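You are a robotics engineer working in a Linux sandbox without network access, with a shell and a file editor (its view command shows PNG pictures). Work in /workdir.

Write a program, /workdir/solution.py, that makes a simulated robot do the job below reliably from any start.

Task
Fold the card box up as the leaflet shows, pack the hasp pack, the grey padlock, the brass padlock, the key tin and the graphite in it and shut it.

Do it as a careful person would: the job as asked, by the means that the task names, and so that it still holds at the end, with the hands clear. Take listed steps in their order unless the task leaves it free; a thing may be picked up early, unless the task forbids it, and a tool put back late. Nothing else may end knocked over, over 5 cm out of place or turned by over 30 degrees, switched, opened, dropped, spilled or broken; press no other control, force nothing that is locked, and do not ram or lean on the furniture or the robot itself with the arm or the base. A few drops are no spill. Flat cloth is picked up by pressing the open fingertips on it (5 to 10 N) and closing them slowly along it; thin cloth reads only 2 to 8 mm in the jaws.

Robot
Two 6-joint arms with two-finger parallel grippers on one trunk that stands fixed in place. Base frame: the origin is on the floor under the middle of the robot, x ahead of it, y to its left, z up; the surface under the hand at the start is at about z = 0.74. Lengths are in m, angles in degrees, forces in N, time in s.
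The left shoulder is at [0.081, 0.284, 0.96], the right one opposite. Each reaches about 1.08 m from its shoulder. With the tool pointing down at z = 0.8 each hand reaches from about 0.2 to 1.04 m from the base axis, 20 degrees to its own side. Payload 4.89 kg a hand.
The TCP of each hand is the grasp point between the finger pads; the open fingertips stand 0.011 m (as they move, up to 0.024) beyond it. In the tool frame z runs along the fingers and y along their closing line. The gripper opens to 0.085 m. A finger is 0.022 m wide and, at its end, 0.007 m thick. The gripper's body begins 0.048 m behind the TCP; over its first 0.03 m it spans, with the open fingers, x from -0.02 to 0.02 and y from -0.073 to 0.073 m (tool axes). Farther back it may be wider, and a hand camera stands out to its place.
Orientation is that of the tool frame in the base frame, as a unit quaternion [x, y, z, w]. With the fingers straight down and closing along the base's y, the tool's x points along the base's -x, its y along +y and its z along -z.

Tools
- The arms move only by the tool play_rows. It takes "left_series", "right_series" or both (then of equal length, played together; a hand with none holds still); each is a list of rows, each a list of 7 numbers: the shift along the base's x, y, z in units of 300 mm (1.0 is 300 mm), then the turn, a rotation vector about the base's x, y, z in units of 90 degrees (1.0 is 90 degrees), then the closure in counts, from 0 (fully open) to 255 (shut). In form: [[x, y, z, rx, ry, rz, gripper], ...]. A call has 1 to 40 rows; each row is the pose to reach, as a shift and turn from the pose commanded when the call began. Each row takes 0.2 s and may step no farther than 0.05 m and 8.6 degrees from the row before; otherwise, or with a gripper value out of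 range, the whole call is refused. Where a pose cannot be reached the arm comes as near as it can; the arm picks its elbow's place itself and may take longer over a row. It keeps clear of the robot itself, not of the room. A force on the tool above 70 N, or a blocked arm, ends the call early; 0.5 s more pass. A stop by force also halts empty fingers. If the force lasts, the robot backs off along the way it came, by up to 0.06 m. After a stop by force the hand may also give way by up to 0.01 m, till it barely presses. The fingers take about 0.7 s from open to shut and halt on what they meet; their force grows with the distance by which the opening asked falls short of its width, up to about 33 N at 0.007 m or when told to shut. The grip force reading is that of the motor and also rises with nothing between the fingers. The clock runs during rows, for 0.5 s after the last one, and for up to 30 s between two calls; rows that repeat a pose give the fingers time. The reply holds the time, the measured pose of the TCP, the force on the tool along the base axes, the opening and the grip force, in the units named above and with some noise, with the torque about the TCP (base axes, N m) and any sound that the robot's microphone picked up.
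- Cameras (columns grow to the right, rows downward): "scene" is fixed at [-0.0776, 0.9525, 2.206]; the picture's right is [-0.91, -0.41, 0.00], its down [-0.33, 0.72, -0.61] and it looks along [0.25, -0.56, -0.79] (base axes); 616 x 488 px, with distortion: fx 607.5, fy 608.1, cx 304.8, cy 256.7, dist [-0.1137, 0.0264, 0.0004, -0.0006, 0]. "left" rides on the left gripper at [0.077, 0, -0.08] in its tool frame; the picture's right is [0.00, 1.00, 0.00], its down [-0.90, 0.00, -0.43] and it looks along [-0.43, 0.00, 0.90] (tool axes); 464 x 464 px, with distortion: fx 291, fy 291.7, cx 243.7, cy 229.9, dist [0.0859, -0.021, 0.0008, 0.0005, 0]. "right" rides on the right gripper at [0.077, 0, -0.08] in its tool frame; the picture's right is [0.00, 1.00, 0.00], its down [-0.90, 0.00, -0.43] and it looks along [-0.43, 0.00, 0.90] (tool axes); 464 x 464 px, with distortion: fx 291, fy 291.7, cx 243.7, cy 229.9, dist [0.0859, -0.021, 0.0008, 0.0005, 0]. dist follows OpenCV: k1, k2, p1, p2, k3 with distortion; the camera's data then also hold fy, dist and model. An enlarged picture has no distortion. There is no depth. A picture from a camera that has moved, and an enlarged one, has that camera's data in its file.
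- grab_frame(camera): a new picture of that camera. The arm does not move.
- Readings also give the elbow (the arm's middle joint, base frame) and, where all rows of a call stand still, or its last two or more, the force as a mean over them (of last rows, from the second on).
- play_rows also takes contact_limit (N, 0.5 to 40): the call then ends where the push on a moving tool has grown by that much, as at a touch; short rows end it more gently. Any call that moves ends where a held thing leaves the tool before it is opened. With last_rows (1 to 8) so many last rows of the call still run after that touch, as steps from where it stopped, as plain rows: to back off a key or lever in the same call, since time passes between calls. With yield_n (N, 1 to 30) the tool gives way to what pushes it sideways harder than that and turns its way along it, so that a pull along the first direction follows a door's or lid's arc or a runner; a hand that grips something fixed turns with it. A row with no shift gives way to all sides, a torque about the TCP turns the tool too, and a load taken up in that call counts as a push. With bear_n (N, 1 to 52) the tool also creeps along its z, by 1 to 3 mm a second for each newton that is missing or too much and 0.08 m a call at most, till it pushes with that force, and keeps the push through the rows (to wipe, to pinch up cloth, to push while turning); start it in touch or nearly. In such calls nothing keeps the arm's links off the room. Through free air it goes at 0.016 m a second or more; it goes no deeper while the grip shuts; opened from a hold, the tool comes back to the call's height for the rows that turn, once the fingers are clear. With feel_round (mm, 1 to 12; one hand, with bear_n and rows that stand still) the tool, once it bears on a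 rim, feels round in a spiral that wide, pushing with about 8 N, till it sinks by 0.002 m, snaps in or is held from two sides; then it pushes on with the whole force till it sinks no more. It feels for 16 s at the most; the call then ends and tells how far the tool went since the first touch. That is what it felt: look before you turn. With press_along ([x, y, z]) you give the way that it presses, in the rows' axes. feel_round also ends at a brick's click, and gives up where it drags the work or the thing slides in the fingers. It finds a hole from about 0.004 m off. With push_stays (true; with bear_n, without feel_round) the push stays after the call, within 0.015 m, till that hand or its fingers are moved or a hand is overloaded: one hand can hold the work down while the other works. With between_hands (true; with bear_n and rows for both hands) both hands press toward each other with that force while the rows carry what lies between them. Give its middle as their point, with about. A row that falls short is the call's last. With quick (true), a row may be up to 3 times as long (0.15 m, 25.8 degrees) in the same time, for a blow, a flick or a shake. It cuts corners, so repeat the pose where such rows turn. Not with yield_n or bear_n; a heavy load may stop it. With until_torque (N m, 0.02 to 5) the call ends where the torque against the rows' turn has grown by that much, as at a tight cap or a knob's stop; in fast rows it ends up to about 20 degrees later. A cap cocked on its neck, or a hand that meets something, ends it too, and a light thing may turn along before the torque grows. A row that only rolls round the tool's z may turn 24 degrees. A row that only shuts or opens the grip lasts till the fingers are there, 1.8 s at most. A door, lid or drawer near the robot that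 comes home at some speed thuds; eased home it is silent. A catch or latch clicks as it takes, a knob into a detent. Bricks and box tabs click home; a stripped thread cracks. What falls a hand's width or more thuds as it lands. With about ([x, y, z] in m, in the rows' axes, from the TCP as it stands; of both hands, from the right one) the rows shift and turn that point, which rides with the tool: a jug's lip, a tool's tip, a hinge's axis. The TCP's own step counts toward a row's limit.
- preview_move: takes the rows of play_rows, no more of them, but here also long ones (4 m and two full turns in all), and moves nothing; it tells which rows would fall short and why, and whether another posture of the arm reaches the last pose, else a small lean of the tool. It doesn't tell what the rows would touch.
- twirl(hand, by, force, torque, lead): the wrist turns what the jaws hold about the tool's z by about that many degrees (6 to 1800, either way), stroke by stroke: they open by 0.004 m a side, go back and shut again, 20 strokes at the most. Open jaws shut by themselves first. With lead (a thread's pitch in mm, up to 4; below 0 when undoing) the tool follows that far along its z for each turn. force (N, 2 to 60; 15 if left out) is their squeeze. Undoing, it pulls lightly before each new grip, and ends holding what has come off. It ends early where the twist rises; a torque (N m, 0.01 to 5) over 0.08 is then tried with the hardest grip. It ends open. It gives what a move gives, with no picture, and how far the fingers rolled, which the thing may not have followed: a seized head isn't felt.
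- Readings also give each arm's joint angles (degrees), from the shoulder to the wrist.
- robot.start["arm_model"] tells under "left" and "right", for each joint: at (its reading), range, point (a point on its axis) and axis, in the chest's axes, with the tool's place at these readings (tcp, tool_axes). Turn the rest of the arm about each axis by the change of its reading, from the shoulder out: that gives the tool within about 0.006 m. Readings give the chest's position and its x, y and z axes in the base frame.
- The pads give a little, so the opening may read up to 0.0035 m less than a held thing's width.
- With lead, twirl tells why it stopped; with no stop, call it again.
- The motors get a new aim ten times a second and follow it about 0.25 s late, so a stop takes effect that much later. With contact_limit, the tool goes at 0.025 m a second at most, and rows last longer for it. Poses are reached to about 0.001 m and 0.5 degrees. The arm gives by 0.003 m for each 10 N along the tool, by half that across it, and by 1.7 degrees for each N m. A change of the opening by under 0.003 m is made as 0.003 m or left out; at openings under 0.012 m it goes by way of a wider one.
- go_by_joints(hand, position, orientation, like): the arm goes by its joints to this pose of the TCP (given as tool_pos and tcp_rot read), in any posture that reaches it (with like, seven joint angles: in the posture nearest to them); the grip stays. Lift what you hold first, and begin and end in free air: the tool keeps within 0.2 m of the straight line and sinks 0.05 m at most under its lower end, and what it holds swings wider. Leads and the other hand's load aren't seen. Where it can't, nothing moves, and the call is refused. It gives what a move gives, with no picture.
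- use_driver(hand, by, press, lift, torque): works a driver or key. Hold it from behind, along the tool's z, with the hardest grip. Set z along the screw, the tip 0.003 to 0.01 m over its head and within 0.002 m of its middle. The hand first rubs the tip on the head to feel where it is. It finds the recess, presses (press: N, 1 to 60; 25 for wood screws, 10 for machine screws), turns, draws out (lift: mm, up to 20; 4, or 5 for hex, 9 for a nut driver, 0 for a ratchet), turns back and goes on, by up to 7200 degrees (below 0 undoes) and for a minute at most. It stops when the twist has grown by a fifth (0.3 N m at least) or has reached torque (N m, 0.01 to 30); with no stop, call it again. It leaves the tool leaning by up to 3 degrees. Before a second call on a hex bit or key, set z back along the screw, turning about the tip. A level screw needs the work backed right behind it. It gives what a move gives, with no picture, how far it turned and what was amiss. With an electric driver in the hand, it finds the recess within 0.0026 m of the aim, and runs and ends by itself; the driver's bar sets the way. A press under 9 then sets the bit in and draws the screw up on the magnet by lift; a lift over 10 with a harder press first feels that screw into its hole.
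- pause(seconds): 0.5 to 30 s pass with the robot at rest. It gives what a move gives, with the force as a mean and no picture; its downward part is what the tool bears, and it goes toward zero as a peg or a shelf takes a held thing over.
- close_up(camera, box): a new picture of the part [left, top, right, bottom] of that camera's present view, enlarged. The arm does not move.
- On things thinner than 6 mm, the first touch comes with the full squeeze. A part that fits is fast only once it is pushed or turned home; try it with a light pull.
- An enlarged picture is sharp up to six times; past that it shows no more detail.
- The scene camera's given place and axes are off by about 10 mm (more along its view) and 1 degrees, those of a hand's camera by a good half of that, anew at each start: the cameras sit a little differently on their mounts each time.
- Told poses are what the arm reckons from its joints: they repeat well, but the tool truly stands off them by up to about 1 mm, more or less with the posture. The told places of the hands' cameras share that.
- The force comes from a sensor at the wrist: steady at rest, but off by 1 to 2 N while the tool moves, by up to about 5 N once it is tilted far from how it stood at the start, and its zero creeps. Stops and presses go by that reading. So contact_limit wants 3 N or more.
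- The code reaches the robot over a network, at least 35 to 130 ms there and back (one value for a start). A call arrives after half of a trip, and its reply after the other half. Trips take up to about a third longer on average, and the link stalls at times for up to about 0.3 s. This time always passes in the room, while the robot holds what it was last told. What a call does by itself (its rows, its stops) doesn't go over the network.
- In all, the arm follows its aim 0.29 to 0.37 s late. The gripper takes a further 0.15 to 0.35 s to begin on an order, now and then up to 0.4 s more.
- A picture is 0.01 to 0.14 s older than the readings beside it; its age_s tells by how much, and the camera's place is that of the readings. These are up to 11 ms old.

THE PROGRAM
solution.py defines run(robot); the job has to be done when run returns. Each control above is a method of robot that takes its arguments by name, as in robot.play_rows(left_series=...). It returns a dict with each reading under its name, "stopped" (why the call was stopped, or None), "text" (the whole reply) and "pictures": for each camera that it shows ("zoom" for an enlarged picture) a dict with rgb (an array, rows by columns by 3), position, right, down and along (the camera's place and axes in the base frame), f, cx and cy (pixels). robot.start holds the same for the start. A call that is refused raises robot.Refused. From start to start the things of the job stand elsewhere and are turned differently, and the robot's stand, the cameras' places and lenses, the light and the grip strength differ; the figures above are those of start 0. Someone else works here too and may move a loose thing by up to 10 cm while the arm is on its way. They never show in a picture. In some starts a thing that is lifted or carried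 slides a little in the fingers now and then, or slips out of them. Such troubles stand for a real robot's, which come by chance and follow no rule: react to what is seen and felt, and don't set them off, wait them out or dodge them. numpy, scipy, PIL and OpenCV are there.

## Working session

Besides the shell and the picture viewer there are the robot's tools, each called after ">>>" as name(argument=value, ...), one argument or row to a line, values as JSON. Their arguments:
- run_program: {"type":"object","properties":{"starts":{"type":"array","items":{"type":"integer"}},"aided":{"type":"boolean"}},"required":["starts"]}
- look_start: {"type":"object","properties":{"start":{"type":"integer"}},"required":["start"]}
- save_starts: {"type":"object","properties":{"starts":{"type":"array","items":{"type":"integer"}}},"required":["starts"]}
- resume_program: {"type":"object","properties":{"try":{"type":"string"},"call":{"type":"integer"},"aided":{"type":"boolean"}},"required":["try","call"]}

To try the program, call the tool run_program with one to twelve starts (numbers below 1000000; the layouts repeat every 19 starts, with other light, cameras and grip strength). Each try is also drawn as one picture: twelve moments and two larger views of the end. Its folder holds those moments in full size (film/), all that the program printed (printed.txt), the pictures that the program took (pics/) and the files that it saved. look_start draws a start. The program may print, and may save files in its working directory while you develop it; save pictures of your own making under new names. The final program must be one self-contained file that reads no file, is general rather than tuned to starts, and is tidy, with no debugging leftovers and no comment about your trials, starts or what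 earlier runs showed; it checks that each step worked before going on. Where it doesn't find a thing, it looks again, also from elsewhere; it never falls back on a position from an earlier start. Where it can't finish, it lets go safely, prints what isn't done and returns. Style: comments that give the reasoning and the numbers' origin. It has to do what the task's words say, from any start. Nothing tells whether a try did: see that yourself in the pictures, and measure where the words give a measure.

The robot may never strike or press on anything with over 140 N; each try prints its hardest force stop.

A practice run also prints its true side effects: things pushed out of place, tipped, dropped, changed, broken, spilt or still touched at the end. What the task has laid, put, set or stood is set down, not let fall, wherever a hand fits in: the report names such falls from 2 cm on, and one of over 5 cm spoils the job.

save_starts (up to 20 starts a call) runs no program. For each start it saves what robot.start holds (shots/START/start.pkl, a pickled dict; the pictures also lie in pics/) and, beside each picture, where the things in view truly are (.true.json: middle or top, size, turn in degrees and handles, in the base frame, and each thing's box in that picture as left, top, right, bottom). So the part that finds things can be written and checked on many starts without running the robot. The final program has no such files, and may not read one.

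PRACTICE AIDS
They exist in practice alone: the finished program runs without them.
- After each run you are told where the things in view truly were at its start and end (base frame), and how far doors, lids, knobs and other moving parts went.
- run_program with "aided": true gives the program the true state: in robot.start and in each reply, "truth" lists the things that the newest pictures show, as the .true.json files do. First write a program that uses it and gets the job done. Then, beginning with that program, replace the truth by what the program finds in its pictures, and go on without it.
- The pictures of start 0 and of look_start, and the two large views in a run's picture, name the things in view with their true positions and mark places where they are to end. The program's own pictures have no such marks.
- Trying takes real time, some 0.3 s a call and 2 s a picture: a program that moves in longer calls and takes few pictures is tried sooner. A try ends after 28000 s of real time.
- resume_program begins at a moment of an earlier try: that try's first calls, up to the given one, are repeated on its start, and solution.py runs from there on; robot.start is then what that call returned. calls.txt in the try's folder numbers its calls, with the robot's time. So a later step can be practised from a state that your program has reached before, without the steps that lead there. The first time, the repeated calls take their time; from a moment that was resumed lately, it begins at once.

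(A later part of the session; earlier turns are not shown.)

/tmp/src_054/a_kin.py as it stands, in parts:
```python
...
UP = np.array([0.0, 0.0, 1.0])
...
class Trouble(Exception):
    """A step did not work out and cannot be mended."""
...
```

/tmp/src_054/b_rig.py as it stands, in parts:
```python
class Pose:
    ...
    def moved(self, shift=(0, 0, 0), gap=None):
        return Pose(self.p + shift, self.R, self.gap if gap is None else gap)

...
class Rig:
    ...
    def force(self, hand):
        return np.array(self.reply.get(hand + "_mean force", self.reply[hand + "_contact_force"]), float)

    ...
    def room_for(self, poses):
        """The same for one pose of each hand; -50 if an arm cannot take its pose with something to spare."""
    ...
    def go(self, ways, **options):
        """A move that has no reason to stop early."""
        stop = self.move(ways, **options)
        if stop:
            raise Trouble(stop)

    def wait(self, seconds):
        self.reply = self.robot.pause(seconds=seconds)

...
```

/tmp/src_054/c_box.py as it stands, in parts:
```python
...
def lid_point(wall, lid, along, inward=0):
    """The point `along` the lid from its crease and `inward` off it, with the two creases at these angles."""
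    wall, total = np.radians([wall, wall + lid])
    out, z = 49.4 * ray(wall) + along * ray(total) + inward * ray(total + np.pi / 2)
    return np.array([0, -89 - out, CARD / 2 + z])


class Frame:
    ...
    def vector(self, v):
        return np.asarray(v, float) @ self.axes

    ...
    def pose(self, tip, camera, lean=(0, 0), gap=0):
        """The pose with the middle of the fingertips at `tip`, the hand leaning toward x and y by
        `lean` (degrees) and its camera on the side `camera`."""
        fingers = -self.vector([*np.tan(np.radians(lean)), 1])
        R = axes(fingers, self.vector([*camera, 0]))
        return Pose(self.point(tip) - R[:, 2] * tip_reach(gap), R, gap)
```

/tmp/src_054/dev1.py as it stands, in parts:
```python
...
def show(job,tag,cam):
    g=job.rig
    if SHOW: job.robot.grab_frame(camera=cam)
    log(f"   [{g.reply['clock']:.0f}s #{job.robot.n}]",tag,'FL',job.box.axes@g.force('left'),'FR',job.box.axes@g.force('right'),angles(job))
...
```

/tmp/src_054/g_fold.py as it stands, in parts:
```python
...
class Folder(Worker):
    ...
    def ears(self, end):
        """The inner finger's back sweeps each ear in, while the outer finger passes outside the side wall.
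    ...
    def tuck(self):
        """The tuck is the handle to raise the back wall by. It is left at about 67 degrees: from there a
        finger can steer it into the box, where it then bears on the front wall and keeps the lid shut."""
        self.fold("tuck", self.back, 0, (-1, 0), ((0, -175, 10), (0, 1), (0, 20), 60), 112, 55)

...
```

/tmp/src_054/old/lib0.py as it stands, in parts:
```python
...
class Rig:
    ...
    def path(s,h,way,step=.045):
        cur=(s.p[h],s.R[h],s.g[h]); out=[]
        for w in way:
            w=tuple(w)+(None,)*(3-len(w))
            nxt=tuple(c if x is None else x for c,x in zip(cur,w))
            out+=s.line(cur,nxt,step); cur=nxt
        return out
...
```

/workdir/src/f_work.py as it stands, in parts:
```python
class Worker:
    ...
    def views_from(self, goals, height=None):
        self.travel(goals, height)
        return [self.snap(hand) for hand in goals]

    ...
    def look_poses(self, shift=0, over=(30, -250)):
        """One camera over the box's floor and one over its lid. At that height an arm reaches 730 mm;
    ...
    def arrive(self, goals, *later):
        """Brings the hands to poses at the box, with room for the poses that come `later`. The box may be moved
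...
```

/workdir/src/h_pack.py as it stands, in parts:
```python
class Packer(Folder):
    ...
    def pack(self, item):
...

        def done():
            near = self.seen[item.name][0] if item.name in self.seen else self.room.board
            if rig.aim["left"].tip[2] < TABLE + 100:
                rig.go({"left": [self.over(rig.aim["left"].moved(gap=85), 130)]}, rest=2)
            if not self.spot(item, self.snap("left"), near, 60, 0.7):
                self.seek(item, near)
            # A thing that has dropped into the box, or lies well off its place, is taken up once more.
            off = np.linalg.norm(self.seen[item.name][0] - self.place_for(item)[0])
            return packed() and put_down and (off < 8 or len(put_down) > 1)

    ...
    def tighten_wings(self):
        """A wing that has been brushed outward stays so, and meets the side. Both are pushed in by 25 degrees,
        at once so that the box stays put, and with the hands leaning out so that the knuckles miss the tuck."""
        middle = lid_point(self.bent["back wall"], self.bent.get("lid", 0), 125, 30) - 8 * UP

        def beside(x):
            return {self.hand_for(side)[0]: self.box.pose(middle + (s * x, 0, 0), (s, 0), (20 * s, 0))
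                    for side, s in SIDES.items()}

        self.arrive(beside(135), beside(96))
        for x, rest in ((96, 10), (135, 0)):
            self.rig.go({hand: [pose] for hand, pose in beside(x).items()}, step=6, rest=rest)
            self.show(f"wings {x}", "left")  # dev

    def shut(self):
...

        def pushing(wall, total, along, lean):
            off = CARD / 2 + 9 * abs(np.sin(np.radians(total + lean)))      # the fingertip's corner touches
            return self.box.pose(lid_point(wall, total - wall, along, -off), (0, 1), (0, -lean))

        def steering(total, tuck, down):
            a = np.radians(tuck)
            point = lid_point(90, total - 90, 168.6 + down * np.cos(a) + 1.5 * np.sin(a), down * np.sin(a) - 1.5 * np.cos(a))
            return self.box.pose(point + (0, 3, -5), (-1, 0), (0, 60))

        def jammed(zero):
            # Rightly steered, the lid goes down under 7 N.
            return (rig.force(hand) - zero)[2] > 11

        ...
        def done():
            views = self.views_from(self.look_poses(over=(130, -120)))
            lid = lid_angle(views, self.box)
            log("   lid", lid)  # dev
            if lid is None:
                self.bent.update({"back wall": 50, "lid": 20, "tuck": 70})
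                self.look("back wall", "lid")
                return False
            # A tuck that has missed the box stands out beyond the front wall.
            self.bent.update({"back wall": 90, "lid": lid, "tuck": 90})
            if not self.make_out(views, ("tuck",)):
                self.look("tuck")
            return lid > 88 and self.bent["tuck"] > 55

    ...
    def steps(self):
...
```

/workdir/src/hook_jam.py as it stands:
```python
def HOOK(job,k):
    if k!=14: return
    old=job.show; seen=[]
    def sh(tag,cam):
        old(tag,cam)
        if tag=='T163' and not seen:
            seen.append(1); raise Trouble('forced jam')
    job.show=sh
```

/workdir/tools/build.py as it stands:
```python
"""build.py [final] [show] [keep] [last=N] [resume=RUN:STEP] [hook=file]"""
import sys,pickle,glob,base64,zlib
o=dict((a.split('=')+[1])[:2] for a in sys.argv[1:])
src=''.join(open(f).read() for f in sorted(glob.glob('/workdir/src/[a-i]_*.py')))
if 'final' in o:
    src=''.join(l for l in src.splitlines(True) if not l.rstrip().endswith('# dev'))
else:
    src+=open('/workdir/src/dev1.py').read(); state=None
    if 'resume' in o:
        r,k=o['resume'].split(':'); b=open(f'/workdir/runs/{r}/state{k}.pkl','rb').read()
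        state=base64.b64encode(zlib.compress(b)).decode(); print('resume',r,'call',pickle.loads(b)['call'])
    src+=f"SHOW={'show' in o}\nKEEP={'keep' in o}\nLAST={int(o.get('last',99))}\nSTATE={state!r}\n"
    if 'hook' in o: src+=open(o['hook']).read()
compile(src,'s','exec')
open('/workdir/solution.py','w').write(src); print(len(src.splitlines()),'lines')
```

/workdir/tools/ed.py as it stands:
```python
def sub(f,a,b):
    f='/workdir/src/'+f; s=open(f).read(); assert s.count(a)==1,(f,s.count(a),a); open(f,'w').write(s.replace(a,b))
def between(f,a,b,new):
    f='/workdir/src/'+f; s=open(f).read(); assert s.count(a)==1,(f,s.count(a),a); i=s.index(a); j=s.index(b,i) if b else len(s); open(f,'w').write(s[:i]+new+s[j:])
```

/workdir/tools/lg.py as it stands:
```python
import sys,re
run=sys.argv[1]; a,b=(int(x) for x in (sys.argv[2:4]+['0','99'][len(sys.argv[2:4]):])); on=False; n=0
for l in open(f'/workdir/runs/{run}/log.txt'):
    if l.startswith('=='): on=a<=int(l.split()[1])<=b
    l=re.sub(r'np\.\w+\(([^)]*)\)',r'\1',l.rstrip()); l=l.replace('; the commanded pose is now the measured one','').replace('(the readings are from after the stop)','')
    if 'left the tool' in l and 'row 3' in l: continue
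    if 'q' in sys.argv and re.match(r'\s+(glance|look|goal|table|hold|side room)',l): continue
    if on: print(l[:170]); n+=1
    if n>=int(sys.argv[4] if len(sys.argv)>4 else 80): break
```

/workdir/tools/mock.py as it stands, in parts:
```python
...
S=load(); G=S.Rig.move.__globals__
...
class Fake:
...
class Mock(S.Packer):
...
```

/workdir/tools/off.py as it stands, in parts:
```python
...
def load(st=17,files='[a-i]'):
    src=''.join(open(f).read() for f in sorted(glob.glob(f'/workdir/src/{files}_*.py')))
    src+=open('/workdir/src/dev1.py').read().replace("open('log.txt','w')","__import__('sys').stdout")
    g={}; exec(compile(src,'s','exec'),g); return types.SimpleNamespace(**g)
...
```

```bash
cd /workdir && cat > /tmp/t8.py <<'EOF'
import sys; sys.path.insert(0,'/workdir/tools')
from mock import *
import glob,pickle,itertools
J=[]
for run in ['054_start1','054_start14','054_start4','054_start6','054_start18','047_start0','047_start10']:
    st=pickle.load(open('/workdir/runs/'+run+'/state14.pkl','rb')); n=int(run.split('start')[-1])%19
    j=Mock(Fake(n)); j.st=n; G['restore'](j,st)
    j.bent.update({'back wall':42,'lid':35,'tuck':70})
    j.views_from(j.look_poses()); J.append(j); print(run,j.box.origin,np.degrees(j.box.heading))
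mid=S.lid_point(42,35,125,30)-8*S.UP; out=[]
for nx,ny,nc,fx,fy,fc in itertools.product((0,10,20),(0,25,40),(1,-1),(0,10,20),(0,25),(1,-1)):
    rs=[]
    for j in J:
        r=[]
        for x,up in ((130,0),(96,0),(130,85)):
            poses={'left':j.box.pose(mid+(-x,0,up),(nc,0),(-nx,ny)),'right':j.box.pose(mid+(x,0,up),(fc,0),(fx,fy))}
            r.append(round(j.rig.room_for(poses)))
        rs.append(min(r))
    out.append((sorted(rs)[1],rs,(nx,ny,nc,fx,fy,fc)))
for o in sorted(out)[::-1][:25]: print(o)
EOF
python3 /tmp/t8.py
```

```text
054_start1 [ 490.3 -160.1  740. ] 90.61639367821004
054_start14 [ 427.8 -316.7  740. ] -89.63705704651997
054_start4 [ 494.8 -177.1  740. ] 91.09465713712152
054_start6 [ 500.8 -160.9  740. ] 90.71302581661203
054_start18 [ 512.4 -161.   740. ] 89.93895611826835
047_start0 [451.7 -80.9 740. ] 82.33043448401574
047_start10 [ 491.4 -139.   740. ] 81.82155354406498
(82, [82, -36, 82, 82, 82, 83, 83], (20, 40, 1, 10, 0, -1))
(79, [80, -50, 79, 79, 79, 79, 80], (0, 40, -1, 10, 0, -1))
(73, [73, -70, 73, 73, 73, 73, 73], (10, 40, -1, 0, 0, -1))
(70, [75, -21, 70, 80, 86, 84, 89], (10, 40, -1, 10, 0, -1))
(70, [75, -40, 70, 82, 88, 88, 88], (20, 40, -1, 0, 0, -1))
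(68, [68, -21, 68, 68, 68, 68, 68], (10, 40, 1, 10, 0, -1))
(66, [69, -45, 66, 73, 79, 79, 81], (20, 40, -1, 10, 25, -1))
(65, [81, -50, 78, 81, 81, 65, 77], (20, 40, -1, 0, 25, 1))
(65, [65, -40, 65, 65, 65, 66, 66], (20, 40, 1, 0, 0, -1))
(64, [64, -21, 64, 64, 64, 64, 64], (10, 40, -1, 10, 25, -1))
(63, [63, -50, 63, 63, 63, 63, 63], (20, 40, 1, 0, 25, 1))
(61, [77, -39, 82, 79, 87, 61, 66], (10, 40, 1, 20, 0, -1))
(61, [75, -69, 68, 79, 83, 61, 66], (20, 40, 1, 20, 0, -1))
(61, [74, -13, 74, 74, 74, 61, 66], (0, 40, 1, 20, 0, -1))
(61, [71, -13, 64, 75, 81, 61, 66], (0, 40, -1, 20, 0, -1))
(61, [61, -30, 61, 61, 61, 61, 61], (20, 40, -1, 0, 25, -1))
(60, [61, -71, 60, 60, 60, 60, 61], (0, 40, -1, 0, 0, -1))
(59, [70, -10, 69, 70, 70, 59, 69], (0, 40, -1, 20, 25, -1))
(59, [64, -36, 59, 69, 75, 84, 89], (20, 40, -1, 10, 0, -1))
(59, [59, -11, 59, 59, 59, 59, 60], (0, 25, -1, 10, 0, -1))
(58, [61, -41, 58, 65, 68, 59, 69], (10, 40, -1, 20, 25, -1))
(57, [60, 1, 57, 65, 71, 78, 78], (10, 25, -1, 10, 0, -1))
(56, [56, -15, 56, 56, 56, 56, 56], (10, 25, -1, 0, 0, -1))
(56, [56, -50, 56, 56, 56, 56, 56], (0, 40, 1, 10, 0, -1))
(55, [65, -68, 55, 65, 68, 59, 68], (20, 40, 1, 20, 25, -1))
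```

```bash
cd /workdir && sed -i 's/for o in sorted(out)\[::-1\]\[:25\]: print(o)/for o in sorted(out,key=lambda o:-min(o[1]))[:14]: print(o)/; s/itertools.product((0,10,20),(0,25,40),(1,-1),(0,10,20),(0,25),(1,-1))/itertools.product((0,10,20),(0,15,25),(1,-1),(10,20),(0,15),(1,-1))/' /tmp/t8.py && python3 /tmp/t8.py | tail -14
```

```text
(50, [50, 33, 50, 50, 50, 50, 50], (0, 15, -1, 10, 0, -1))
(32, [32, 35, 32, 32, 32, 40, 34], (0, 0, -1, 10, 0, -1))
(32, [33, 30, 32, 33, 33, 43, 42], (0, 15, -1, 10, 15, -1))
(45, [45, 27, 45, 45, 45, 45, 46], (0, 25, -1, 10, 15, -1))
(30, [30, 22, 30, 30, 30, 30, 30], (0, 15, 1, 20, 15, -1))
(35, [38, 22, 35, 37, 36, 60, 61], (0, 15, -1, 20, 15, -1))
(35, [35, 17, 35, 35, 35, 35, 35], (10, 15, 1, 10, 0, -1))
(38, [44, 17, 38, 45, 48, 70, 69], (10, 15, -1, 10, 0, -1))
(16, [16, 16, 16, 16, 16, 16, 16], (0, 15, 1, 10, 0, -1))
(42, [47, 14, 42, 46, 47, 61, 66], (0, 15, -1, 20, 0, -1))
(39, [39, 13, 39, 39, 39, 39, 39], (0, 15, 1, 20, 0, -1))
(20, [20, 28, 13, 22, 22, 28, 28], (10, 0, 1, 10, 0, -1))
(20, [20, 34, 13, 22, 22, 47, 32], (10, 0, -1, 10, 0, -1))
(26, [26, 12, 26, 26, 26, 26, 26], (10, 15, 1, 10, 15, -1))
```

```bash
cd /workdir && sed -i 's/itertools.product((0,10,20),(0,15,25),(1,-1),(10,20),(0,15),(1,-1))/[(10,a,-1,10,a,-1) for a in (0,5,10,15)]/' /tmp/t8.py && python3 /tmp/t8.py | tail -4
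```

```text
(25, [26, 25, 24, 28, 30, 62, 42], (10, 5, -1, 10, 5, -1))
(29, [31, 18, 29, 32, 34, 65, 53], (10, 10, -1, 10, 10, -1))
(20, [20, 34, 13, 22, 22, 47, 32], (10, 0, -1, 10, 0, -1))
(35, [39, 12, 35, 39, 42, 64, 64], (10, 15, -1, 10, 15, -1))
```

```bash
cd /workdir && python3 - <<'EOF'
import sys; sys.path.insert(0,'/workdir/tools')
from ed import *
sub('h_pack.py','''(s, 0), (20 * s, 0))''','''(-1, 0), (10 * s, 10))''')
sub('h_pack.py','''        self.arrive(beside(135), beside(96))
        for x, rest in ((96, 10), (135, 0)):''','''        self.arrive(beside(130), beside(98))
        for x, rest in ((98, 10), (130, 0)):''')
sub('h_pack.py','''Both are pushed in by 25 degrees,''','''Both are pushed in by 20 degrees,''')
EOF
python3 tools/build.py show resume=054_start14:14 hook=src/hook_jam.py
```

```text
resume 054_start14 call 418
1848 lines
```

>>> resume_program(
  try="054_start14",
  call=418,
  aided=true,
)

```text
start 14: the program ran to its end; ended at 1139 s after 178 calls; force stops 0; side effects: none; picture: runs/057_start14/film.png
truly, at the start (base frame, m): card box middle [0.425, -0.21, 0.741], turned -7.0 degrees; hasp pack middle [0.577, 0.237, 0.76], turned 83.0 degrees; card box inside top [0.425, -0.208, 0.743], turned -7.0 degrees; grey padlock middle [0.671, 0.304, 0.76], turned 83.0 degrees; brass padlock middle [0.662, 0.216, 0.759], turned 83.0 degrees; key tin middle [0.556, 0.343, 0.76], turned 83.0 degrees; graphite middle [0.508, 0.253, 0.76], turned 83.0 degrees; box leaflet middle [0.721, -0.2, 0.873], turned -87.0 degrees; card box right back ear middle [0.565, -0.114, 0.741], turned to 0.0 degrees (shut 90.0, open 0.0); card box right side middle [0.55, -0.226, 0.741], turned to 0.0 degrees (shut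 90.0, open 0.0); card box right lid wing middle [0.569, -0.001, 0.741], turned to 0.0 degrees (shut 90.0, open 0.0); card box right front ear middle [0.535, -0.34, 0.741], turned to -0.0 degrees (shut 90.0, open 0.0); card box back wall middle [0.44, -0.097, 0.741], turned to -0.0 degrees (shut 90.0, open 0.0); shed set board middle [0.593, 0.273, 0.745], turned 83.0 degrees; card box lid middle [0.454, 0.011, 0.741], turned to 0.0 degrees (shut 90.0, open 0.0); card box front wall middle [0.411, -0.323, 0.741], turned to -0.0 degrees (shut 90.0, open 0.0)
truly, at the end (base frame, m): card box middle [0.433, -0.34, 0.741], turned -1.0 degrees; hasp pack middle [0.388, -0.373, 0.752], turned -1.0 degrees; card box inside top [0.433, -0.339, 0.743], turned -1.0 degrees; grey padlock middle [0.381, -0.299, 0.752], turned -1.0 degrees; brass padlock middle [0.442, -0.304, 0.751], turned -1.0 degrees; key tin middle [0.483, -0.381, 0.752], turned -98.0 degrees; graphite middle [0.493, -0.307, 0.752], turned -92.0 degrees; card box lid flap middle [0.435, -0.225, 0.952], turned to 71.5 degrees (shut 90.0, open 0.0); card box right lid wing middle [0.531, -0.232, 0.865], turned to 92.3 degrees (shut 90.0, open 0.0); card box lid middle [0.435, -0.212, 0.86], turned to 40.9 degrees (shut 90.0, open 0.0); card box wall top middle [0.431, -0.426, 0.79], turned to 93.1 degrees (shut 90.0, open 0.0); card box left lid wing middle [0.338, -0.229, 0.865], turned to 92.0 degrees (shut 90.0, open 0.0); card box right side middle [0.534, -0.342, 0.766], turned to 89.6 degrees (shut 90.0, open 0.0); card box inner wall middle [0.431, -0.423, 0.766], turned to 86.0 degrees (shut 90.0, open 0.0); card box front wall middle [0.431, -0.43, 0.766], turned to 89.4 degrees (shut 90.0, open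 0.0); card box right back ear middle [0.509, -0.254, 0.766], turned to 86.2 degrees (shut 90.0, open 0.0)
truly, parts that move: card box right back ear turns from 90 (shut) to 0 (open) degrees: 0 at the start, 0 to 90.1 on the way, 86.2 at the end; card box right side turns from 90 (shut) to 0 (open) degrees: 0 at the start, 0 to 89.6 on the way, 89.6 at the end; card box right lid wing turns from 90 (shut) to 0 (open) degrees: 0 at the start, 0 to 114.1 on the way, 92.3 at the end; card box right front ear turns from 90 (shut) to 0 (open) degrees: -0 at the start, -0 to 89.6 on the way, 89.6 at the end; card box back wall turns from 90 (shut) to 0 (open) degrees: -0 at the start, -0 to 90.6 on the way, 45.5 at the end; card box lid turns from 90 (shut) to 0 (open) degrees: 0 at the start, -1.3 to 76.9 on the way, 40.9 at the end; card box front wall turns from 90 (shut) to 0 (open) degrees: -0 at the start, -0 to 89.4 on the way, 89.4 at the end; card box wall top turns from 90 (shut) to 0 (open) degrees: 93.2 at the start, 93.1 to 93.2 on the way, 93.1 at the end
```

```bash
cd /workdir && python3 tools/lg.py 057_start14 14 14 70
```

```text
== 14 shut the lid #419 845s real 1
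   glance -2947.0 [ -1171.  -9964. -19533.]
   [866s #426] T158 FL [-3.  -1.7  3.6] FR [0.5 0.1 3.8] lid=67 tuck=42 bw=90 wt=93 llw=94 lbe=90 rlw=89 rbe=90 fw=89
   [871s #429] tuck 112 FL [-4.1 -9.8 12.3] FR [0.2 4.3 0. ] tuck=98 lid=61 iw=86 lfe=90 rfe=90
   [872s #431] T163 FL [ -4.3 -11.1  19.7] FR [ 1.9  4.6 -2.5] lid=65
Starting the step again: forced jam
   likeness 0.3 93.5
   lid None
   look [(248, 0.93)] {'back wall': 40, 'lid': 38}
   [888s #441] true at [ 0.5 -2.5] 0.2 tuck=53 lid=35 rs=90 rbe=86
   glance -4498.0 [ -2567. -12821. -31879.]
   [903s #448] wings 98 FL [-3.7  0.2 -0.8] FR [ 2.6 -0.7 -0.2] rlw=111 llw=117 lbe=86 bw=43 ls=90
   [905s #450] wings 130 FL [-1.  0. -1.] FR [ 0.5 -0.6 -0.6] llw=94 rlw=95
   glance -5126.0 [  1060.  -5509. -17921.]
   look [(259, 0.96)] {}
   [913s #456] true at [ 0.8 -2.2] 0.1
   glance -5013.0 [   969.  -5703. -18556.]
   look [(258, 0.97)] {}
   [921s #462] true at [ 0.6 -2.4] 0.2
   [937s #466] T158 FL [-2.  -0.7  3.6] FR [0.7 0.1 3.6] lid=70 bw=88 rbe=90 lbe=90
   [942s #469] tuck 112 FL [-2.5 -4.3  6.1] FR [0.8 4.6 2.6] tuck=94 lid=68
   [943s #471] T163 FL [-2.8 -4.8  6.7] FR [0.1 3.7 2.2] lid=73
   [945s #473] T166 FL [-3.6 -4.7  7.7] FR [0.6 2.8 6. ] tuck=91 lid=77
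   [946s #475] T169 FL [-3.6 -6.1 12.6] FR [0.2 4.  7. ] bw=90
   [949s #478] T176 FL [-4.8 -8.7 22.8] FR [ 0.2 -0.6  3.2] lid=75
   likeness 0.21 97.0
   lid None
   look [(247, 1.0)] {'back wall': 48, 'lid': 46}
   [967s #486] true at [ 0.4 -1.8] 0.4 tuck=53 lid=44 rbe=87
   glance -4930.0 [ -3204. -15547. -27853.]
   [979s #492] wings 98 FL [-3.2  0.4 -1.2] FR [ 2.2 -0.6 -0.6] llw=114 rlw=113 lbe=87 bw=51
   [981s #494] wings 130 FL [-1.5 -0.2 -1. ] FR [-0.1 -0.3  0.2] llw=94 rlw=95
   glance -3273.0 [  1152.  -4156. -15997.]
   look [(235, 0.94)] {}
   [990s #500] true at [ 0.5 -1.5] 0.2
   glance -2900.0 [   987.  -4923. -17058.]
   look [(238, 0.97)] {}
   [998s #506] true at [ 0.5 -1.7] 0.2
   [1013s #510] T158 FL [-2.2 -1.2  2.8] FR [0.4 0.3 3.7] lid=71 bw=86 llw=92 lbe=89 rlw=92 rbe=89
   [1017s #513] tuck 112 FL [-4.3 -6.5 12. ] FR [-0.1  4.6  0.8] tuck=102 lid=64
   [1019s #515] T163 FL [-3.7 -5.2 17.7] FR [-0.1  3.4 -1.5] tuck=105 lid=68 bw=88
   [1022s #518] tuck 119 FL [-2.5 -6.1 13.2] FR [-1.8  4.5  0.1] tuck=107 lid=64
   [1024s #520] T163 FL [-4.7 -5.9 18.3] FR [ 0.6  3.7 -1. ] tuck=109 lid=67
   [1028s #523] tuck 126 FL [-2.5 -5.1 13.5] FR [0.2 4.7 0.3] tuck=112 lid=63
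   [1029s #525] T163 FL [-2.9 -5.  17.7] FR [ 0.4  3.  -0.9] lid=66
   [1033s #528] tuck 133 FL [-2.2 -5.3 13.3] FR [-1.7  4.3  0.1] tuck=116 lid=63
   [1034s #530] T163 FL [-3.6 -4.  18.8] FR [ 0.8  2.7 -1.5] tuck=118 lid=66
Starting the step again: the lid jams
   likeness 0.39 97.0
   lid None
   look [(237, 1.0)] {'back wall': 43, 'lid': 43}
   [1053s #541] true at [ 0.8 -2.3] 0.1 tuck=68 lid=41 rbe=86
   glance -4632.0 [ -2966. -16838. -30904.]
   [1065s #547] wings 98 FL [-3.3  0.8 -0.8] FR [ 2.5 -0.6 -0.8] rlw=114 llw=114 lbe=86 bw=46
   [1067s #549] wings 130 FL [-0.8  0.8 -0.8] FR [-0.2 -0.5 -0.4] rlw=95 llw=94
   glance -5145.0 [   687.  -4995. -17125.]
   look [(239, 0.98)] {}
   [1076s #555] true at [ 0.8 -1.8] 0.0
   glance -5015.0 [   569.  -5019. -17330.]
   look [(238, 0.98)] {}
   [1084s #561] true at [ 0.9 -2. ] 0.0
   [1099s #565] T158 FL [-1.9 -1.   2.8] FR [ 0.1 -0.2  3.2] lid=70 bw=84 lbe=89 llw=92 rbe=89 rlw=92
   [1104s #568] tuck 112 FL [-2.9 -5.1  8.8] FR [0.9 3.1 1.6] tuck=108 lid=65
   [1105s #570] T163 FL [-4.9 -4.1 16.2] FR [0.8 2.5 0. ] tuck=111 lid=68 bw=87
   [1109s #573] tuck 119 FL [-3.9 -5.   9.4] FR [0.1 3.  1.5] lid=65
   [1110s #575] T163 FL [-4.8 -4.9 15.9] FR [ 1.2  2.9 -0.4] tuck=115 lid=68
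   [1114s #578] tuck 126 FL [-4.4 -5.1 10.4] FR [0.6 3.3 0.7] tuck=117 lid=64
   [1116s #580] T163 FL [-4.  -3.9 16.5] FR [ 0.6  2.3 -0.2] lid=68
   [1119s #583] tuck 133 FL [-2.2 -5.2 10.5] FR [-1.   3.4  1.3] tuck=120 lid=64
   [1121s #585] T163 FL [-3.7 -3.5 17.3] FR [ 0.6  1.7 -0.7] tuck=123 lid=67
```

```bash
cd /workdir && for s in 1 2 3 4 7 8 13 15; do echo "-- $s $(grep -o 'tuck=[0-9]*' runs/054_start$s/log.txt | tr '\n' ' ')"; python3 tools/lg.py 054_start$s 14 14 80 q | grep -E "T158|tuck 1|T16|T176|true" | cut -c10-150; done; python3 tools/ov.py 057_start14 510 513 469 475 raw
```

```text
-- 1 tuck=64 tuck=88 
#373] T158 FL [-0.7  0.1  1.5] FR [ 0.1 -2.4  3.7]
#375] tuck 104 FL [-0.9  4.   0.6] FR [-0.2 -4.7  6.1]
#376] T163 FL [-0.6  2.8  0.3] FR [-0.4 -4.9  7.3]
#377] T166 FL [-0.8  2.9 -0.2] FR [-0.8 -5.4  8.7]
#378] T169 FL [-0.5  4.9  0.5] FR [-0.3 -6.4  7.6]
#380] T176 FL [-0.6  0.4  1.1] FR [ 0.2 -2.8  3.2]
#387] true at [-0.  -1.2] -0.2 lbe=90 bw=90 lid=92 tuck=88
-- 2 tuck=64 tuck=85 
#350] T158 FL [-0.5  2.  -0.8] FR [ 1.3 -0.5  0.4]
#352] tuck 104 FL [-0.9  3.7 -1.7] FR [-1.2 -2.9  2.6]
#353] T163 FL [-0.6  4.3 -1.1] FR [-0.1 -3.3  0.9]
#354] T166 FL [-1.4  4.6  2.4] FR [ 0.5 -3.7  7.1]
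#355] T169 FL [0.6 5.7 2.9] FR [-1.7 -5.6 12.5]
#357] tuck 111 FL [-0.5  4.7 -1.3] FR [-0.5 -2.1  1. ]
#358] T163 FL [-2.1  4.5 -1.3] FR [ 0.9 -1.9  1.6]
#359] T166 FL [0.3 4.1 2.9] FR [-2.6 -2.7  7.5]
#360] T169 FL [-0.6  5.   2.9] FR [-2.2 -5.7 15.4]
#362] tuck 118 FL [-1.2  5.2 -1.1] FR [-0.2 -1.7  1. ]
#363] T163 FL [-0.4  4.8 -1.8] FR [-1.  -2.3  2.9]
#364] T166 FL [-1.1  4.8 -1.5] FR [-0.  -2.3  3.9]
#365] T169 FL [-0.   4.5 -1.7] FR [-2.1 -0.6  3.7]
#367] T176 FL [-0.6  0.9 -1.7] FR [ 1.7 -1.4  0.6]
#374] true at [-0.4 -0.4] -0.1 lbe=89 bw=88 lid=95 tuck=85
-- 3 tuck=64 tuck=88 
#346] T158 FL [-2.4 -0.5  0.4] FR [0.2 0.5 0.7]
#348] tuck 104 FL [-3.6  2.9 -1.3] FR [-0.2 -2.2  2.8]
#349] T163 FL [-2.4  2.4 -0.9] FR [-1.5 -3.4  3. ]
#350] T166 FL [-2.5  2.9 -1.3] FR [-2.4 -2.2  4.8]
#351] T169 FL [-2.1  3.9 -0.7] FR [-0.5 -3.8  3.4]
#353] T176 FL [-2.4 -1.1  0.1] FR [ 0.6 -1.3  1.3]
#361] true at [ 0.5 -1. ] 0.1 lbe=90 bw=90 lid=92 tuck=88 rbe=90
-- 4 tuck=64 tuck=85 
#364] T158 FL [ 0.2 -1.8  0.1] FR [-2.2 -1.6  2. ]
#366] tuck 104 FL [-0.8  1.8 -0.7] FR [-2.  -4.1  4.8]
#367] T163 FL [ 0.7  1.2 -0.6] FR [-1.2 -4.5  4.5]
#368] T166 FL [ 0.7  1.4 -1.4] FR [-1.4 -4.8  6.3]
#369] T169 FL [0.2 2.  3. ] FR [-0.6 -6.1 14.4]
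#371] tuck 111 FL [-0.3  1.6 -0.8] FR [-2.  -3.5  3.5]
#372] T163 FL [ 0.9  1.3 -0.6] FR [-1.8 -2.8  5. ]
#373] T166 FL [ 0.7  0.3 -0.4] FR [-1.3 -2.6  6.2]
#374] T169 FL [ 0.2 -0.6  0.4] FR [-0.5 -1.7  3.4]
#376] T176 FL [ 0.6 -2.6 -0.7] FR [-0.4 -2.7  2.6]
#383] true at [-0.3 -0.9] -0.1 lbe=89 bw=88 lid=94 tuck=85
-- 7 tuck=64 tuck=85 
#398] T158 FL [-2.7  2.5 -1.9] FR [-0.8  1.   1.6]
#400] tuck 104 FL [-1.8  6.6 -2.1] FR [-1.1 -0.6  3.8]
#401] T163 FL [-2.6  5.7 -2.2] FR [-0.2  0.1  3.2]
#402] T166 FL [-2.3  5.2  1. ] FR [ 0.9 -1.6  7.6]
#403] T169 FL [-1.   6.9  2.6] FR [-2.9 -5.1 14.9]
#405] tuck 111 FL [-2.1  6.1 -2.4] FR [-0.5  0.   2.6]
#406] T163 FL [-1.9  5.7 -1.7] FR [-1.6  0.7  3.7]
#407] T166 FL [-2.9  5.1  1.5] FR [-1.5 -1.6  9.1]
#408] T169 FL [-2.3  6.8  2.7] FR [-5.1 -3.3 18.1]
#410] tuck 118 FL [-1.6  7.  -1.8] FR [-1.1  0.6  3. ]
#411] T163 FL [-2.2  6.5 -2.6] FR [-0.4 -0.5  4.3]
#412] T166 FL [-1.8  5.8 -2.7] FR [-1.2 -0.4  5.6]
#413] T169 FL [-2.6  6.  -2.7] FR [-0.7  0.   4.7]
#415] T176 FL [-1.8  2.  -2.2] FR [0.3 0.4 2.3]
#423] true at [ 0.1 -0.8] 0.0 wt=90 lbe=89 bw=88 lid=94 iw=89 tuck=85 rbe=89
-- 8 tuck=64 tuck=62 tuck=88 
#353] T158 FL [ 0.4  3.  -0.8] FR [-0.4 -2.7  1.5]
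#355] tuck 104 FL [ 1.3  6.5 -1.1] FR [-2.1 -4.4  4.5]
#356] T163 FL [-0.5  6.  -1.5] FR [-1.9 -6.   4.9]
#357] T166 FL [ 0.   6.3 -1.5] FR [-3.3 -5.7  6.1]
#358] T169 FL [-2.4  7.4 -1.2] FR [-3.1 -5.7  5.1]
#360] T176 FL [ 0.   2.9 -0.5] FR [-0.7 -3.3  2.4]
#367] true at [-0.4  0.4] -0.2 lbe=90 bw=90 lid=92 tuck=88
-- 13 tuck=64 tuck=85 
#348] T158 FL [-0.6 -5.7  3. ] FR [ 2.4 -2.3  1.1]
#350] tuck 104 FL [-0.2 -1.8  2.1] FR [ 1.8 -3.3  3.7]
#351] T163 FL [-0.7 -2.7  2.6] FR [ 3.2 -3.4  4. ]
#352] T166 FL [-0.7 -4.2  4.7] FR [ 0.7 -4.8  7.1]
#353] T169 FL [-1.  -2.8  5.6] FR [ 1.2 -6.  17.3]
#355] tuck 111 FL [ 0.3 -1.5  2.9] FR [ 2.3 -2.3  2.2]
#356] T163 FL [-0.8 -2.7  3.6] FR [ 2.1 -2.   1.6]
#357] T166 FL [-0.4 -2.5  6.5] FR [ 0.5 -3.2  7.9]
#358] T169 FL [-0.2  0.5 10.7] FR [ 1.4 -5.5 16.3]
#360] tuck 118 FL [-1.1 -1.3  3. ] FR [ 2.  -1.7  2.9]
#361] T163 FL [-0.4 -1.9  1.9] FR [ 0.8 -2.5  5.7]
#362] T166 FL [-0.  -1.7  2.6] FR [ 1.2 -2.3  4.9]
#363] T169 FL [-0.6 -2.7  1.6] FR [ 1.3 -2.   6.1]
#365] T176 FL [-0.9 -5.5  2.9] FR [ 2.3 -2.   3. ]
#372] true at [-0.3 -1.3] 0.2 lbe=89 bw=88 lid=94 tuck=85
-- 15 tuck=63 tuck=88 
#380] T158 FL [ 2.7  0.4 -0.2] FR [ 1.3 -1.   1.9]
#382] tuck 104 FL [ 3.8  3.5 -1.8] FR [ 0.1 -3.   3.8]
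#383] T163 FL [ 2.9  3.4 -1.3] FR [ 0.9 -2.8  5. ]
#384] T166 FL [ 3.3  3.3 -1.9] FR [ 0.5 -3.7  5.7]
#385] T169 FL [ 2.9  3.7 -1.6] FR [ 1.6 -4.5  5.6]
#387] T176 FL [ 3.1  0.1 -0.5] FR [ 0.3 -0.9  2.9]
#395] true at [ 1.5 -0.3] -0.2 lbe=90 bw=90 lid=92 tuck=88
```

View /workdir/v/o.png

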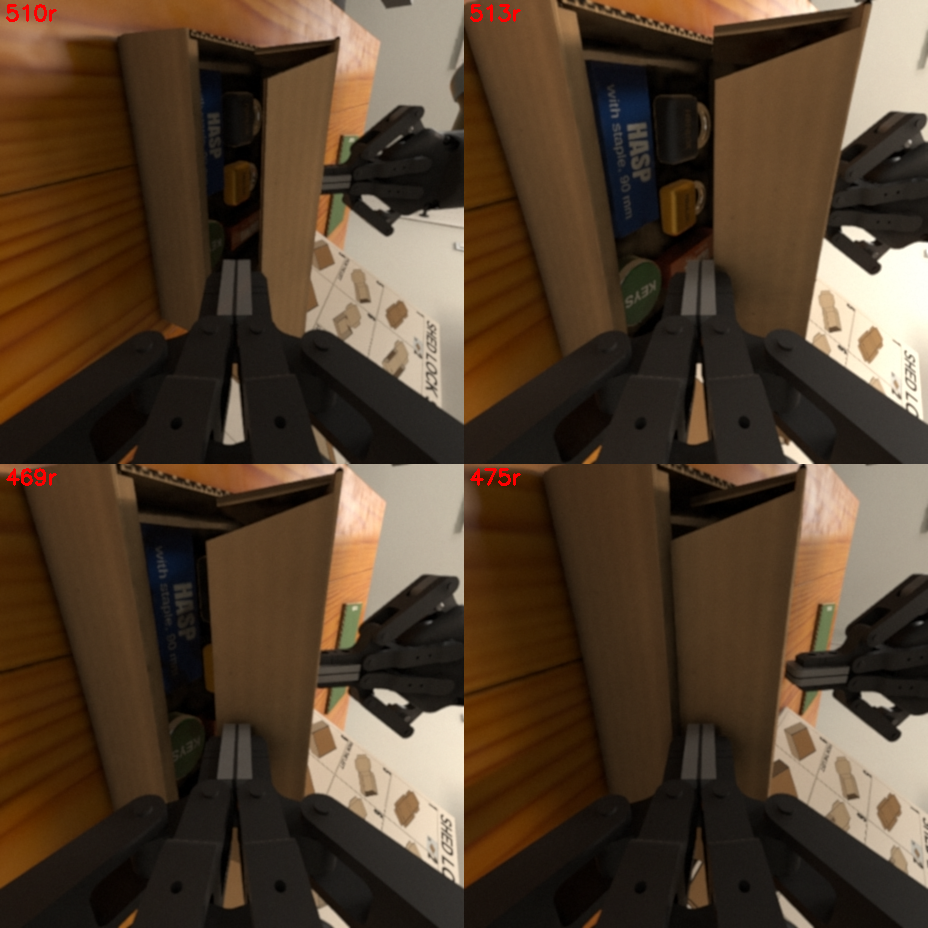

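```bash
cd /workdir && python3 - <<'EOF'
import sys; sys.path.insert(0,'/workdir/tools')
from ed import *
between('h_pack.py','''        def jammed(zero):''','''        def done():
            views = self.views_from(self.look_poses(over''','''        def lower(total, zero, front=None):
            """Takes the lid down to this angle and gives the force that it has needed."""
            rig.go({hand: [pushing(total)], **({self.front: [front]} if front else {})}, step=4, rest=1)
            self.show(f"T{total}", self.front)  # dev
            return (rig.force(hand) - zero)[2]

        def steer_in(tuck, zero):
            """Tells whether the tuck has gone in: then the lid goes down under 7 N, else it takes 15 N and more."""
            # The finger comes from above, so that it cannot get under the edge, and then keeps its place on the tuck.
            rig.go({self.front: [steering(158, *a) for a in ((5, 47), (22, 25), (51, 24), (82, 22), (tuck, 22))]}, step=5, rest=1)
            self.show(f"tuck {tuck}", self.front)  # dev
            if all(lower(total + 2, zero, steering(total, tuck, down)) < 11 for total, down in ((163, 20), (166, 18), (169, 17))):
                rig.go({self.front: [rig.aim[self.front].moved(self.box.vector((0, 45, 15)))]}, step=8)
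                if lower(176, zero) < 11:
                    return True
            rig.go({self.front: [rig.aim[self.front].moved(self.box.vector((0, 45, 15))), waiting()]}, step=8)
            lower(158, zero)
            return False

        def waiting():
            return steering(158, 5, 70)

        def act(attempt):
            if attempt:
                with contextlib.suppress(Trouble):
                    self.tighten_wings()
            wall = self.bent["back wall"]
            start = wall + self.bent.get("lid", 0)
            # Sliding from the lid's far end toward its crease, the finger brings the back wall upright first.
            way = [a for a in ((35, 35, 150, 55), (45, 45, 150, 55), (55, 55, 140, 55), (75, 70, 120, 55),
                               (95, 85, 100, 55), (115, 90, 85, 50), (130, 90, 78, 45), (145, 90, 72, 42)) if a[0] > start]
            self.arrive({hand: pushing(start - 14, wall - 14, 195, 55), self.front: waiting()},
                        {hand: pushing(170), self.front: steering(169, 119, 17)})
            zero = rig.force(hand)
            rig.go({hand: [pushing(*a) for a in way] + [pushing(158)]}, step=12, rest=1)
            self.bent.update({"back wall": 90, "lid": 70})
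            self.show("T158", self.front)  # dev
            # The tuck clears the wall from 98 degrees on, and gives up to 18 less than it is asked. Bent
            # past 120 it would no longer spring out hard enough to hold the lid, so it is raised in steps.
            if not any(steer_in(tuck, zero) for tuck in (119, 126, 133)):
                raise Trouble("the lid jams")
            lower(181, zero)
            if lower(184, zero) < 7:
                lower(186, zero)
            rig.wait(8)
            rig.go({hand: [rig.aim[hand].moved(UP * 80)]}, step=8)
            self.bent.update({"lid": 91, "tuck": 90})

''')
sub('h_pack.py','def pushing(wall, total, along, lean):','def pushing(total, wall=90, along=70, lean=40):')
EOF
sed -n '/def shut/,/def steps/p' src/h_pack.py | head -40; python3 tools/build.py show resume=054_start14:14 hook=src/hook_jam.py; sed -i "s/tag=='T163'/tag=='T165'/" src/hook_jam.py;  python3 tools/build.py show resume=054_start14:14 hook=src/hook_jam.py
```

```text
    def shut(self):
        """The back hand pushes the lid over from outside. With the lid 22 degrees short of shut the front
        hand turns the tuck in, and both go down together until the tuck is behind the front wall."""
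        hand, rig = self.back, self.rig

        def pushing(total, wall=90, along=70, lean=40):
            off = CARD / 2 + 9 * abs(np.sin(np.radians(total + lean)))      # the fingertip's corner touches
            return self.box.pose(lid_point(wall, total - wall, along, -off), (0, 1), (0, -lean))

        def steering(total, tuck, down):
            a = np.radians(tuck)
            point = lid_point(90, total - 90, 168.6 + down * np.cos(a) + 1.5 * np.sin(a), down * np.sin(a) - 1.5 * np.cos(a))
            return self.box.pose(point + (0, 3, -5), (-1, 0), (0, 60))

        def lower(total, zero, front=None):
            """Takes the lid down to this angle and gives the force that it has needed."""
            rig.go({hand: [pushing(total)], **({self.front: [front]} if front else {})}, step=4, rest=1)
            self.show(f"T{total}", self.front)  # dev
            return (rig.force(hand) - zero)[2]

        def steer_in(tuck, zero):
            """Tells whether the tuck has gone in: then the lid goes down under 7 N, else it takes 15 N and more."""
            # The finger comes from above, so that it cannot get under the edge, and then keeps its place on the tuck.
            rig.go({self.front: [steering(158, *a) for a in ((5, 47), (22, 25), (51, 24), (82, 22), (tuck, 22))]}, step=5, rest=1)
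            self.show(f"tuck {tuck}", self.front)  # dev
            if all(lower(total + 2, zero, steering(total, tuck, down)) < 11 for total, down in ((163, 20), (166, 18), (169, 17))):
                rig.go({self.front: [rig.aim[self.front].moved(self.box.vector((0, 45, 15)))]}, step=8)
                if lower(176, zero) < 11:
                    return True
            rig.go({self.front: [rig.aim[self.front].moved(self.box.vector((0, 45, 15))), waiting()]}, step=8)
            lower(158, zero)
            return False

        def waiting():
            return steering(158, 5, 70)

        def act(attempt):
            if attempt:
                with contextlib.suppress(Trouble):
                    self.tighten_wings()
resume 054_start14 call 418
1853 lines
resume 054_start14 call 418
1853 lines
```

>>> resume_program(
  try="054_start14",
  call=418,
  aided=true,
)

```text
start 14: the program ran to its end; ended at 1011 s after 102 calls; force stops 0; side effects: none; picture: runs/058_start14/film.png
truly, at the start (base frame, m): card box middle [0.425, -0.21, 0.741], turned -7.0 degrees; hasp pack middle [0.577, 0.237, 0.76], turned 83.0 degrees; card box inside top [0.425, -0.208, 0.743], turned -7.0 degrees; grey padlock middle [0.671, 0.304, 0.76], turned 83.0 degrees; brass padlock middle [0.662, 0.216, 0.759], turned 83.0 degrees; key tin middle [0.556, 0.343, 0.76], turned 83.0 degrees; graphite middle [0.508, 0.253, 0.76], turned 83.0 degrees; box leaflet middle [0.721, -0.2, 0.873], turned -87.0 degrees; card box right back ear middle [0.565, -0.114, 0.741], turned to 0.0 degrees (shut 90.0, open 0.0); card box right side middle [0.55, -0.226, 0.741], turned to 0.0 degrees (shut 90.0, open 0.0); card box right lid wing middle [0.569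, -0.001, 0.741], turned to 0.0 degrees (shut 90.0, open 0.0); card box right front ear middle [0.535, -0.34, 0.741], turned to -0.0 degrees (shut 90.0, open 0.0); card box back wall middle [0.44, -0.097, 0.741], turned to -0.0 degrees (shut 90.0, open 0.0); shed set board middle [0.593, 0.273, 0.745], turned 83.0 degrees; card box lid middle [0.454, 0.011, 0.741], turned to 0.0 degrees (shut 90.0, open 0.0); card box front wall middle [0.411, -0.323, 0.741], turned to -0.0 degrees (shut 90.0, open 0.0)
truly, at the end (base frame, m): card box middle [0.429, -0.364, 0.741], turned -3.0 degrees; hasp pack middle [0.383, -0.396, 0.752], turned -2.0 degrees; card box inside top [0.429, -0.363, 0.743], turned -3.0 degrees; grey padlock middle [0.378, -0.321, 0.752], turned -3.0 degrees; brass padlock middle [0.439, -0.328, 0.751], turned -2.0 degrees; key tin middle [0.477, -0.406, 0.752], turned -100.0 degrees; graphite middle [0.49, -0.336, 0.752], turned -93.0 degrees; card box lid flap middle [0.432, -0.278, 0.957], turned to 51.9 degrees (shut 90.0, open 0.0); card box right lid wing middle [0.53, -0.276, 0.864], turned to 90.4 degrees (shut 90.0, open 0.0); card box lid middle [0.434, -0.253, 0.863], turned to 45.9 degrees (shut 90.0, open 0.0); box leaflet middle [0.721, -0.2, 0.873], turned -87.0 degrees; card box left lid wing middle [0.336, -0.267, 0.864], turned to 90.3 degrees (shut 90.0, open 0.0); card box right back ear middle [0.507, -0.281, 0.766], turned to 86.9 degrees (shut 90.0, open 0.0); card box right side middle [0.53, -0.369, 0.766], turned to 89.8 degrees (shut 90.0, open 0.0); card box back wall middle [0.433, -0.26, 0.76], turned to 50.0 degrees (shut 90.0, open 0.0); shed set board middle [0.593, 0.273, 0.745], turned 83.0 degrees
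truly, parts that move: card box right back ear turns from 90 (shut) to 0 (open) degrees: 0 at the start, 0 to 104.1 on the way, 86.9 at the end; card box right side turns from 90 (shut) to 0 (open) degrees: 0 at the start, 0 to 89.8 on the way, 89.8 at the end; card box right lid wing turns from 90 (shut) to 0 (open) degrees: 0 at the start, 0 to 110.1 on the way, 90.4 at the end; card box right front ear turns from 90 (shut) to 0 (open) degrees: -0 at the start, -0 to 89.6 on the way, 89.6 at the end; card box back wall turns from 90 (shut) to 0 (open) degrees: -0 at the start, -0 to 90.5 on the way, 50 at the end; card box lid turns from 90 (shut) to 0 (open) degrees: 0 at the start, -1.3 to 78.3 on the way, 45.9 at the end; card box front wall turns from 90 (shut) to 0 (open) degrees: -0 at the start, -0 to 89.4 on the way, 89.4 at the end; card box wall top turns from 90 (shut) to 0 (open) degrees: 93.2 at the start, 93.1 to 93.2 on the way, 93.1 at the end
```

```bash
cd /workdir && python3 tools/lg.py 058_start14 14 14 70
```

```text
== 14 shut the lid #419 845s real 1
   glance -2946.0 [ -1348. -10328. -19988.]
   [866s #426] T158 FL [-1.6 -1.1  3.6] FR [0.5 0.1 3.7] lid=67 tuck=42 bw=90 llw=94 lbe=90 rlw=89 rbe=90 wt=93 ls=90
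   [871s #428] tuck 119 FL [-2.1 -4.3  4.8] FR [-0.6  4.4  3.9] tuck=97 lid=72 fw=89 iw=86 bw=86 lfe=90 rfe=90
   [873s #430] T165 FL [-4.4 -5.2  8.2] FR [2.  3.9 2.7] lid=76
Starting the step again: forced jam
   likeness 0.27 94.5
   lid None
   look [(229, 0.93)] {'back wall': 42, 'lid': 45}
   [889s #440] true at [-0. -2.] 0.5 tuck=52 lid=42 rs=90 rbe=86
   glance -4430.0 [ -3008. -16388. -29949.]
   [903s #447] wings 98 FL [-3.1 -0.  -0.4] FR [ 2.4 -0.6 -0.8] llw=115 rlw=110 lbe=86 bw=45
   [905s #449] wings 130 FL [-1.   0.1 -0.5] FR [ 0.5 -0.8 -0.3] llw=94 rlw=95
   glance -4881.0 [  1592.  -4581. -16630.]
   look [(229, 0.95)] {}
   [914s #455] true at [ 0.5 -1.6] 0.2
   glance -4627.0 [   981.  -5313. -17245.]
   look [(222, 0.92)] {}
   [922s #461] true at [ 0.8 -1.7] 0.2
   [936s #465] T158 FL [-3.1 -7.5 14.1] FR [0.3 0.  3.1] lid=58 bw=68 lbe=91 rbe=92
   [941s #467] tuck 119 FL [-1.2 -3.3  6.9] FR [-0.   0.1  3.6] bw=71 lbe=97 rbe=97
   [943s #469] T165 FL [-1.9 -4.3 11.7] FR [ 0.6 -0.2  3.5] bw=74 lbe=103 rbe=102 llw=92
   [944s #471] T168 FL [-1.9 -4.6 12.3] FR [ 0.  -0.1  3.7] lbe=104
   [946s #473] T171 FL [-2.  -4.9 15.1] FR [-0.1  0.4  3.6] bw=77 rbe=104
   [951s #476] T158 FL [-1.6 -1.4  1.3] FR [ 0.1 -0.6  3.4] bw=72 lbe=88 rbe=88 rlw=93
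   [956s #478] tuck 126 FL [-1.9 -1.4  1.5] FR [0.8 0.4 3. ]
   [958s #480] T165 FL [-2.6 -4.4  9.5] FR [ 0.  -0.2  3.3] bw=74 lbe=90 rbe=90
   [960s #482] T168 FL [-2.4 -4.3 10.7] FR [-0.1 -0.6  3.8] lbe=92 rbe=92
   [961s #484] T171 FL [-1.7 -4.4 12.8] FR [0.  0.  3.8] bw=77 lbe=95 rbe=95 rlw=91
   [966s #487] T158 FL [-1.3 -1.1  1.3] FR [ 0.3 -0.5  3.1] bw=73 lbe=88 rbe=88
   [971s #489] tuck 133 FL [-2.2 -1.1  1. ] FR [-0.   0.5  3.6]
   [973s #491] T165 FL [-2.8 -3.9  9.4] FR [ 0.  -0.1  4.2] lbe=91 rbe=91
   [974s #493] T168 FL [-2.6 -4.1 11. ] FR [ 0.3 -0.1  3.5] bw=75 lbe=93 rbe=93
   [976s #495] T171 FL [-2.6 -4.5 12.6] FR [-0.2 -0.   4.1] bw=77 lbe=95 rbe=95
   [979s #498] T176 FL [-2.4 -3.8 14.5] FR [ 0.8 -0.4  3.3] bw=80 lbe=97 rbe=97 llw=90
   [984s #501] T158 FL [-2.  -1.4  1.3] FR [0.1 0.  3.5] lid=57 bw=72 lbe=88 rbe=88
Starting the step again: the lid jams
   likeness 0.1 81.0
   lid None
   look [(105, 0.43), (45, 0.83)] {'back wall': 80, 'lid': 18}
   look [(106, 0.41), (81, 0.51)] {'back wall': 89, 'lid': 17}
   look [(78, 0.4), (0, 0.0)] {'back wall': 117, 'lid': -20}
   look [(83, 0.52), (0, 0.0)] {'back wall': 139, 'lid': -43}
FAILED Traceback (most recent call last):
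  File "solution.py", line 1834, in run
    step()
    ~~~~^^
  File "solution.py", line 1726, in shut
    self.repeat(act, done)
    ~~~~~~~~~~~^^^^^^^^^^^
  File "solution.py", line 1073, in repeat
    if done():
       ~~~~^^
  File "solution.py", line 1718, in done
    self.look("back wall", "lid")
    ~~~~~~~~~^^^^^^^^^^^^^^^^^^^^
  File "solution.py", line 932, in look
    raise Trouble("the box was not found")
<run_path>.Trouble: the box was not found
```

```bash
cd /workdir && python3 - <<'EOF'
import sys; sys.path.insert(0,'/workdir/tools')
from ed import *
between('h_pack.py','''            wall = self.bent["back wall"]
            start = wall + self.bent.get("lid", 0)''','''            # The tuck clears the wall from''','''            wall, lid = self.bent["back wall"], self.bent.get("lid", 0)
            # The wall has to be upright when the wings dip in, at 137 degrees, or they land on the back ears.
            # A fresh lid crease is stiff enough to carry the wall along, with the long lever of the lid's far end.
            # Once it has been bent, the finger has to stick to one place and drag the wall by friction.
            if lid < 15:
                along, way = 195, ((35, 35, 150, 55), (45, 45, 150, 55), (55, 55, 140, 55), (75, 70, 120, 55),
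                                   (95, 85, 100, 55), (115, 90, 85, 50), (130, 90, 78, 45), (145, 90, 72, 42))
            else:
                along, way = 64, ((110, 70, 64, 50), (130, 84, 66, 45), (145, 90, 68, 42))
            self.arrive({hand: pushing(wall + lid - 14, wall - 14, along, 55), self.front: waiting()},
                        {hand: pushing(170), self.front: steering(169, 119, 17)})
            zero = rig.force(hand)
            rig.go({hand: [pushing(*a) for a in way if a[0] > wall + lid]}, step=12)
            self.bent.update({"back wall": 90, "lid": 70})
''')
sub('h_pack.py','''            if not any(steer_in(tuck, zero) for tuck in (119, 126, 133)):''','''            if lower(158, zero) > 9 or not any(steer_in(tuck, zero) for tuck in (119, 126, 133)):''')
sub('h_pack.py','''{"back wall": 50, "lid": 20, "tuck": 70}''','''{"back wall": 45, "lid": 42, "tuck": 65}''')
sub('h_pack.py','''            rig.go({hand: [pushing(*a) for a in way if a[0] > wall + lid]}, step=12)
''','''            rig.go({hand: [pushing(*a) for a in way if a[0] > wall + lid] + [pushing(152)]}, step=12)
''')
EOF
python3 tools/build.py show resume=054_start14:14 hook=src/hook_jam.py
```

```text
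resume 054_start14 call 418
1856 lines
```

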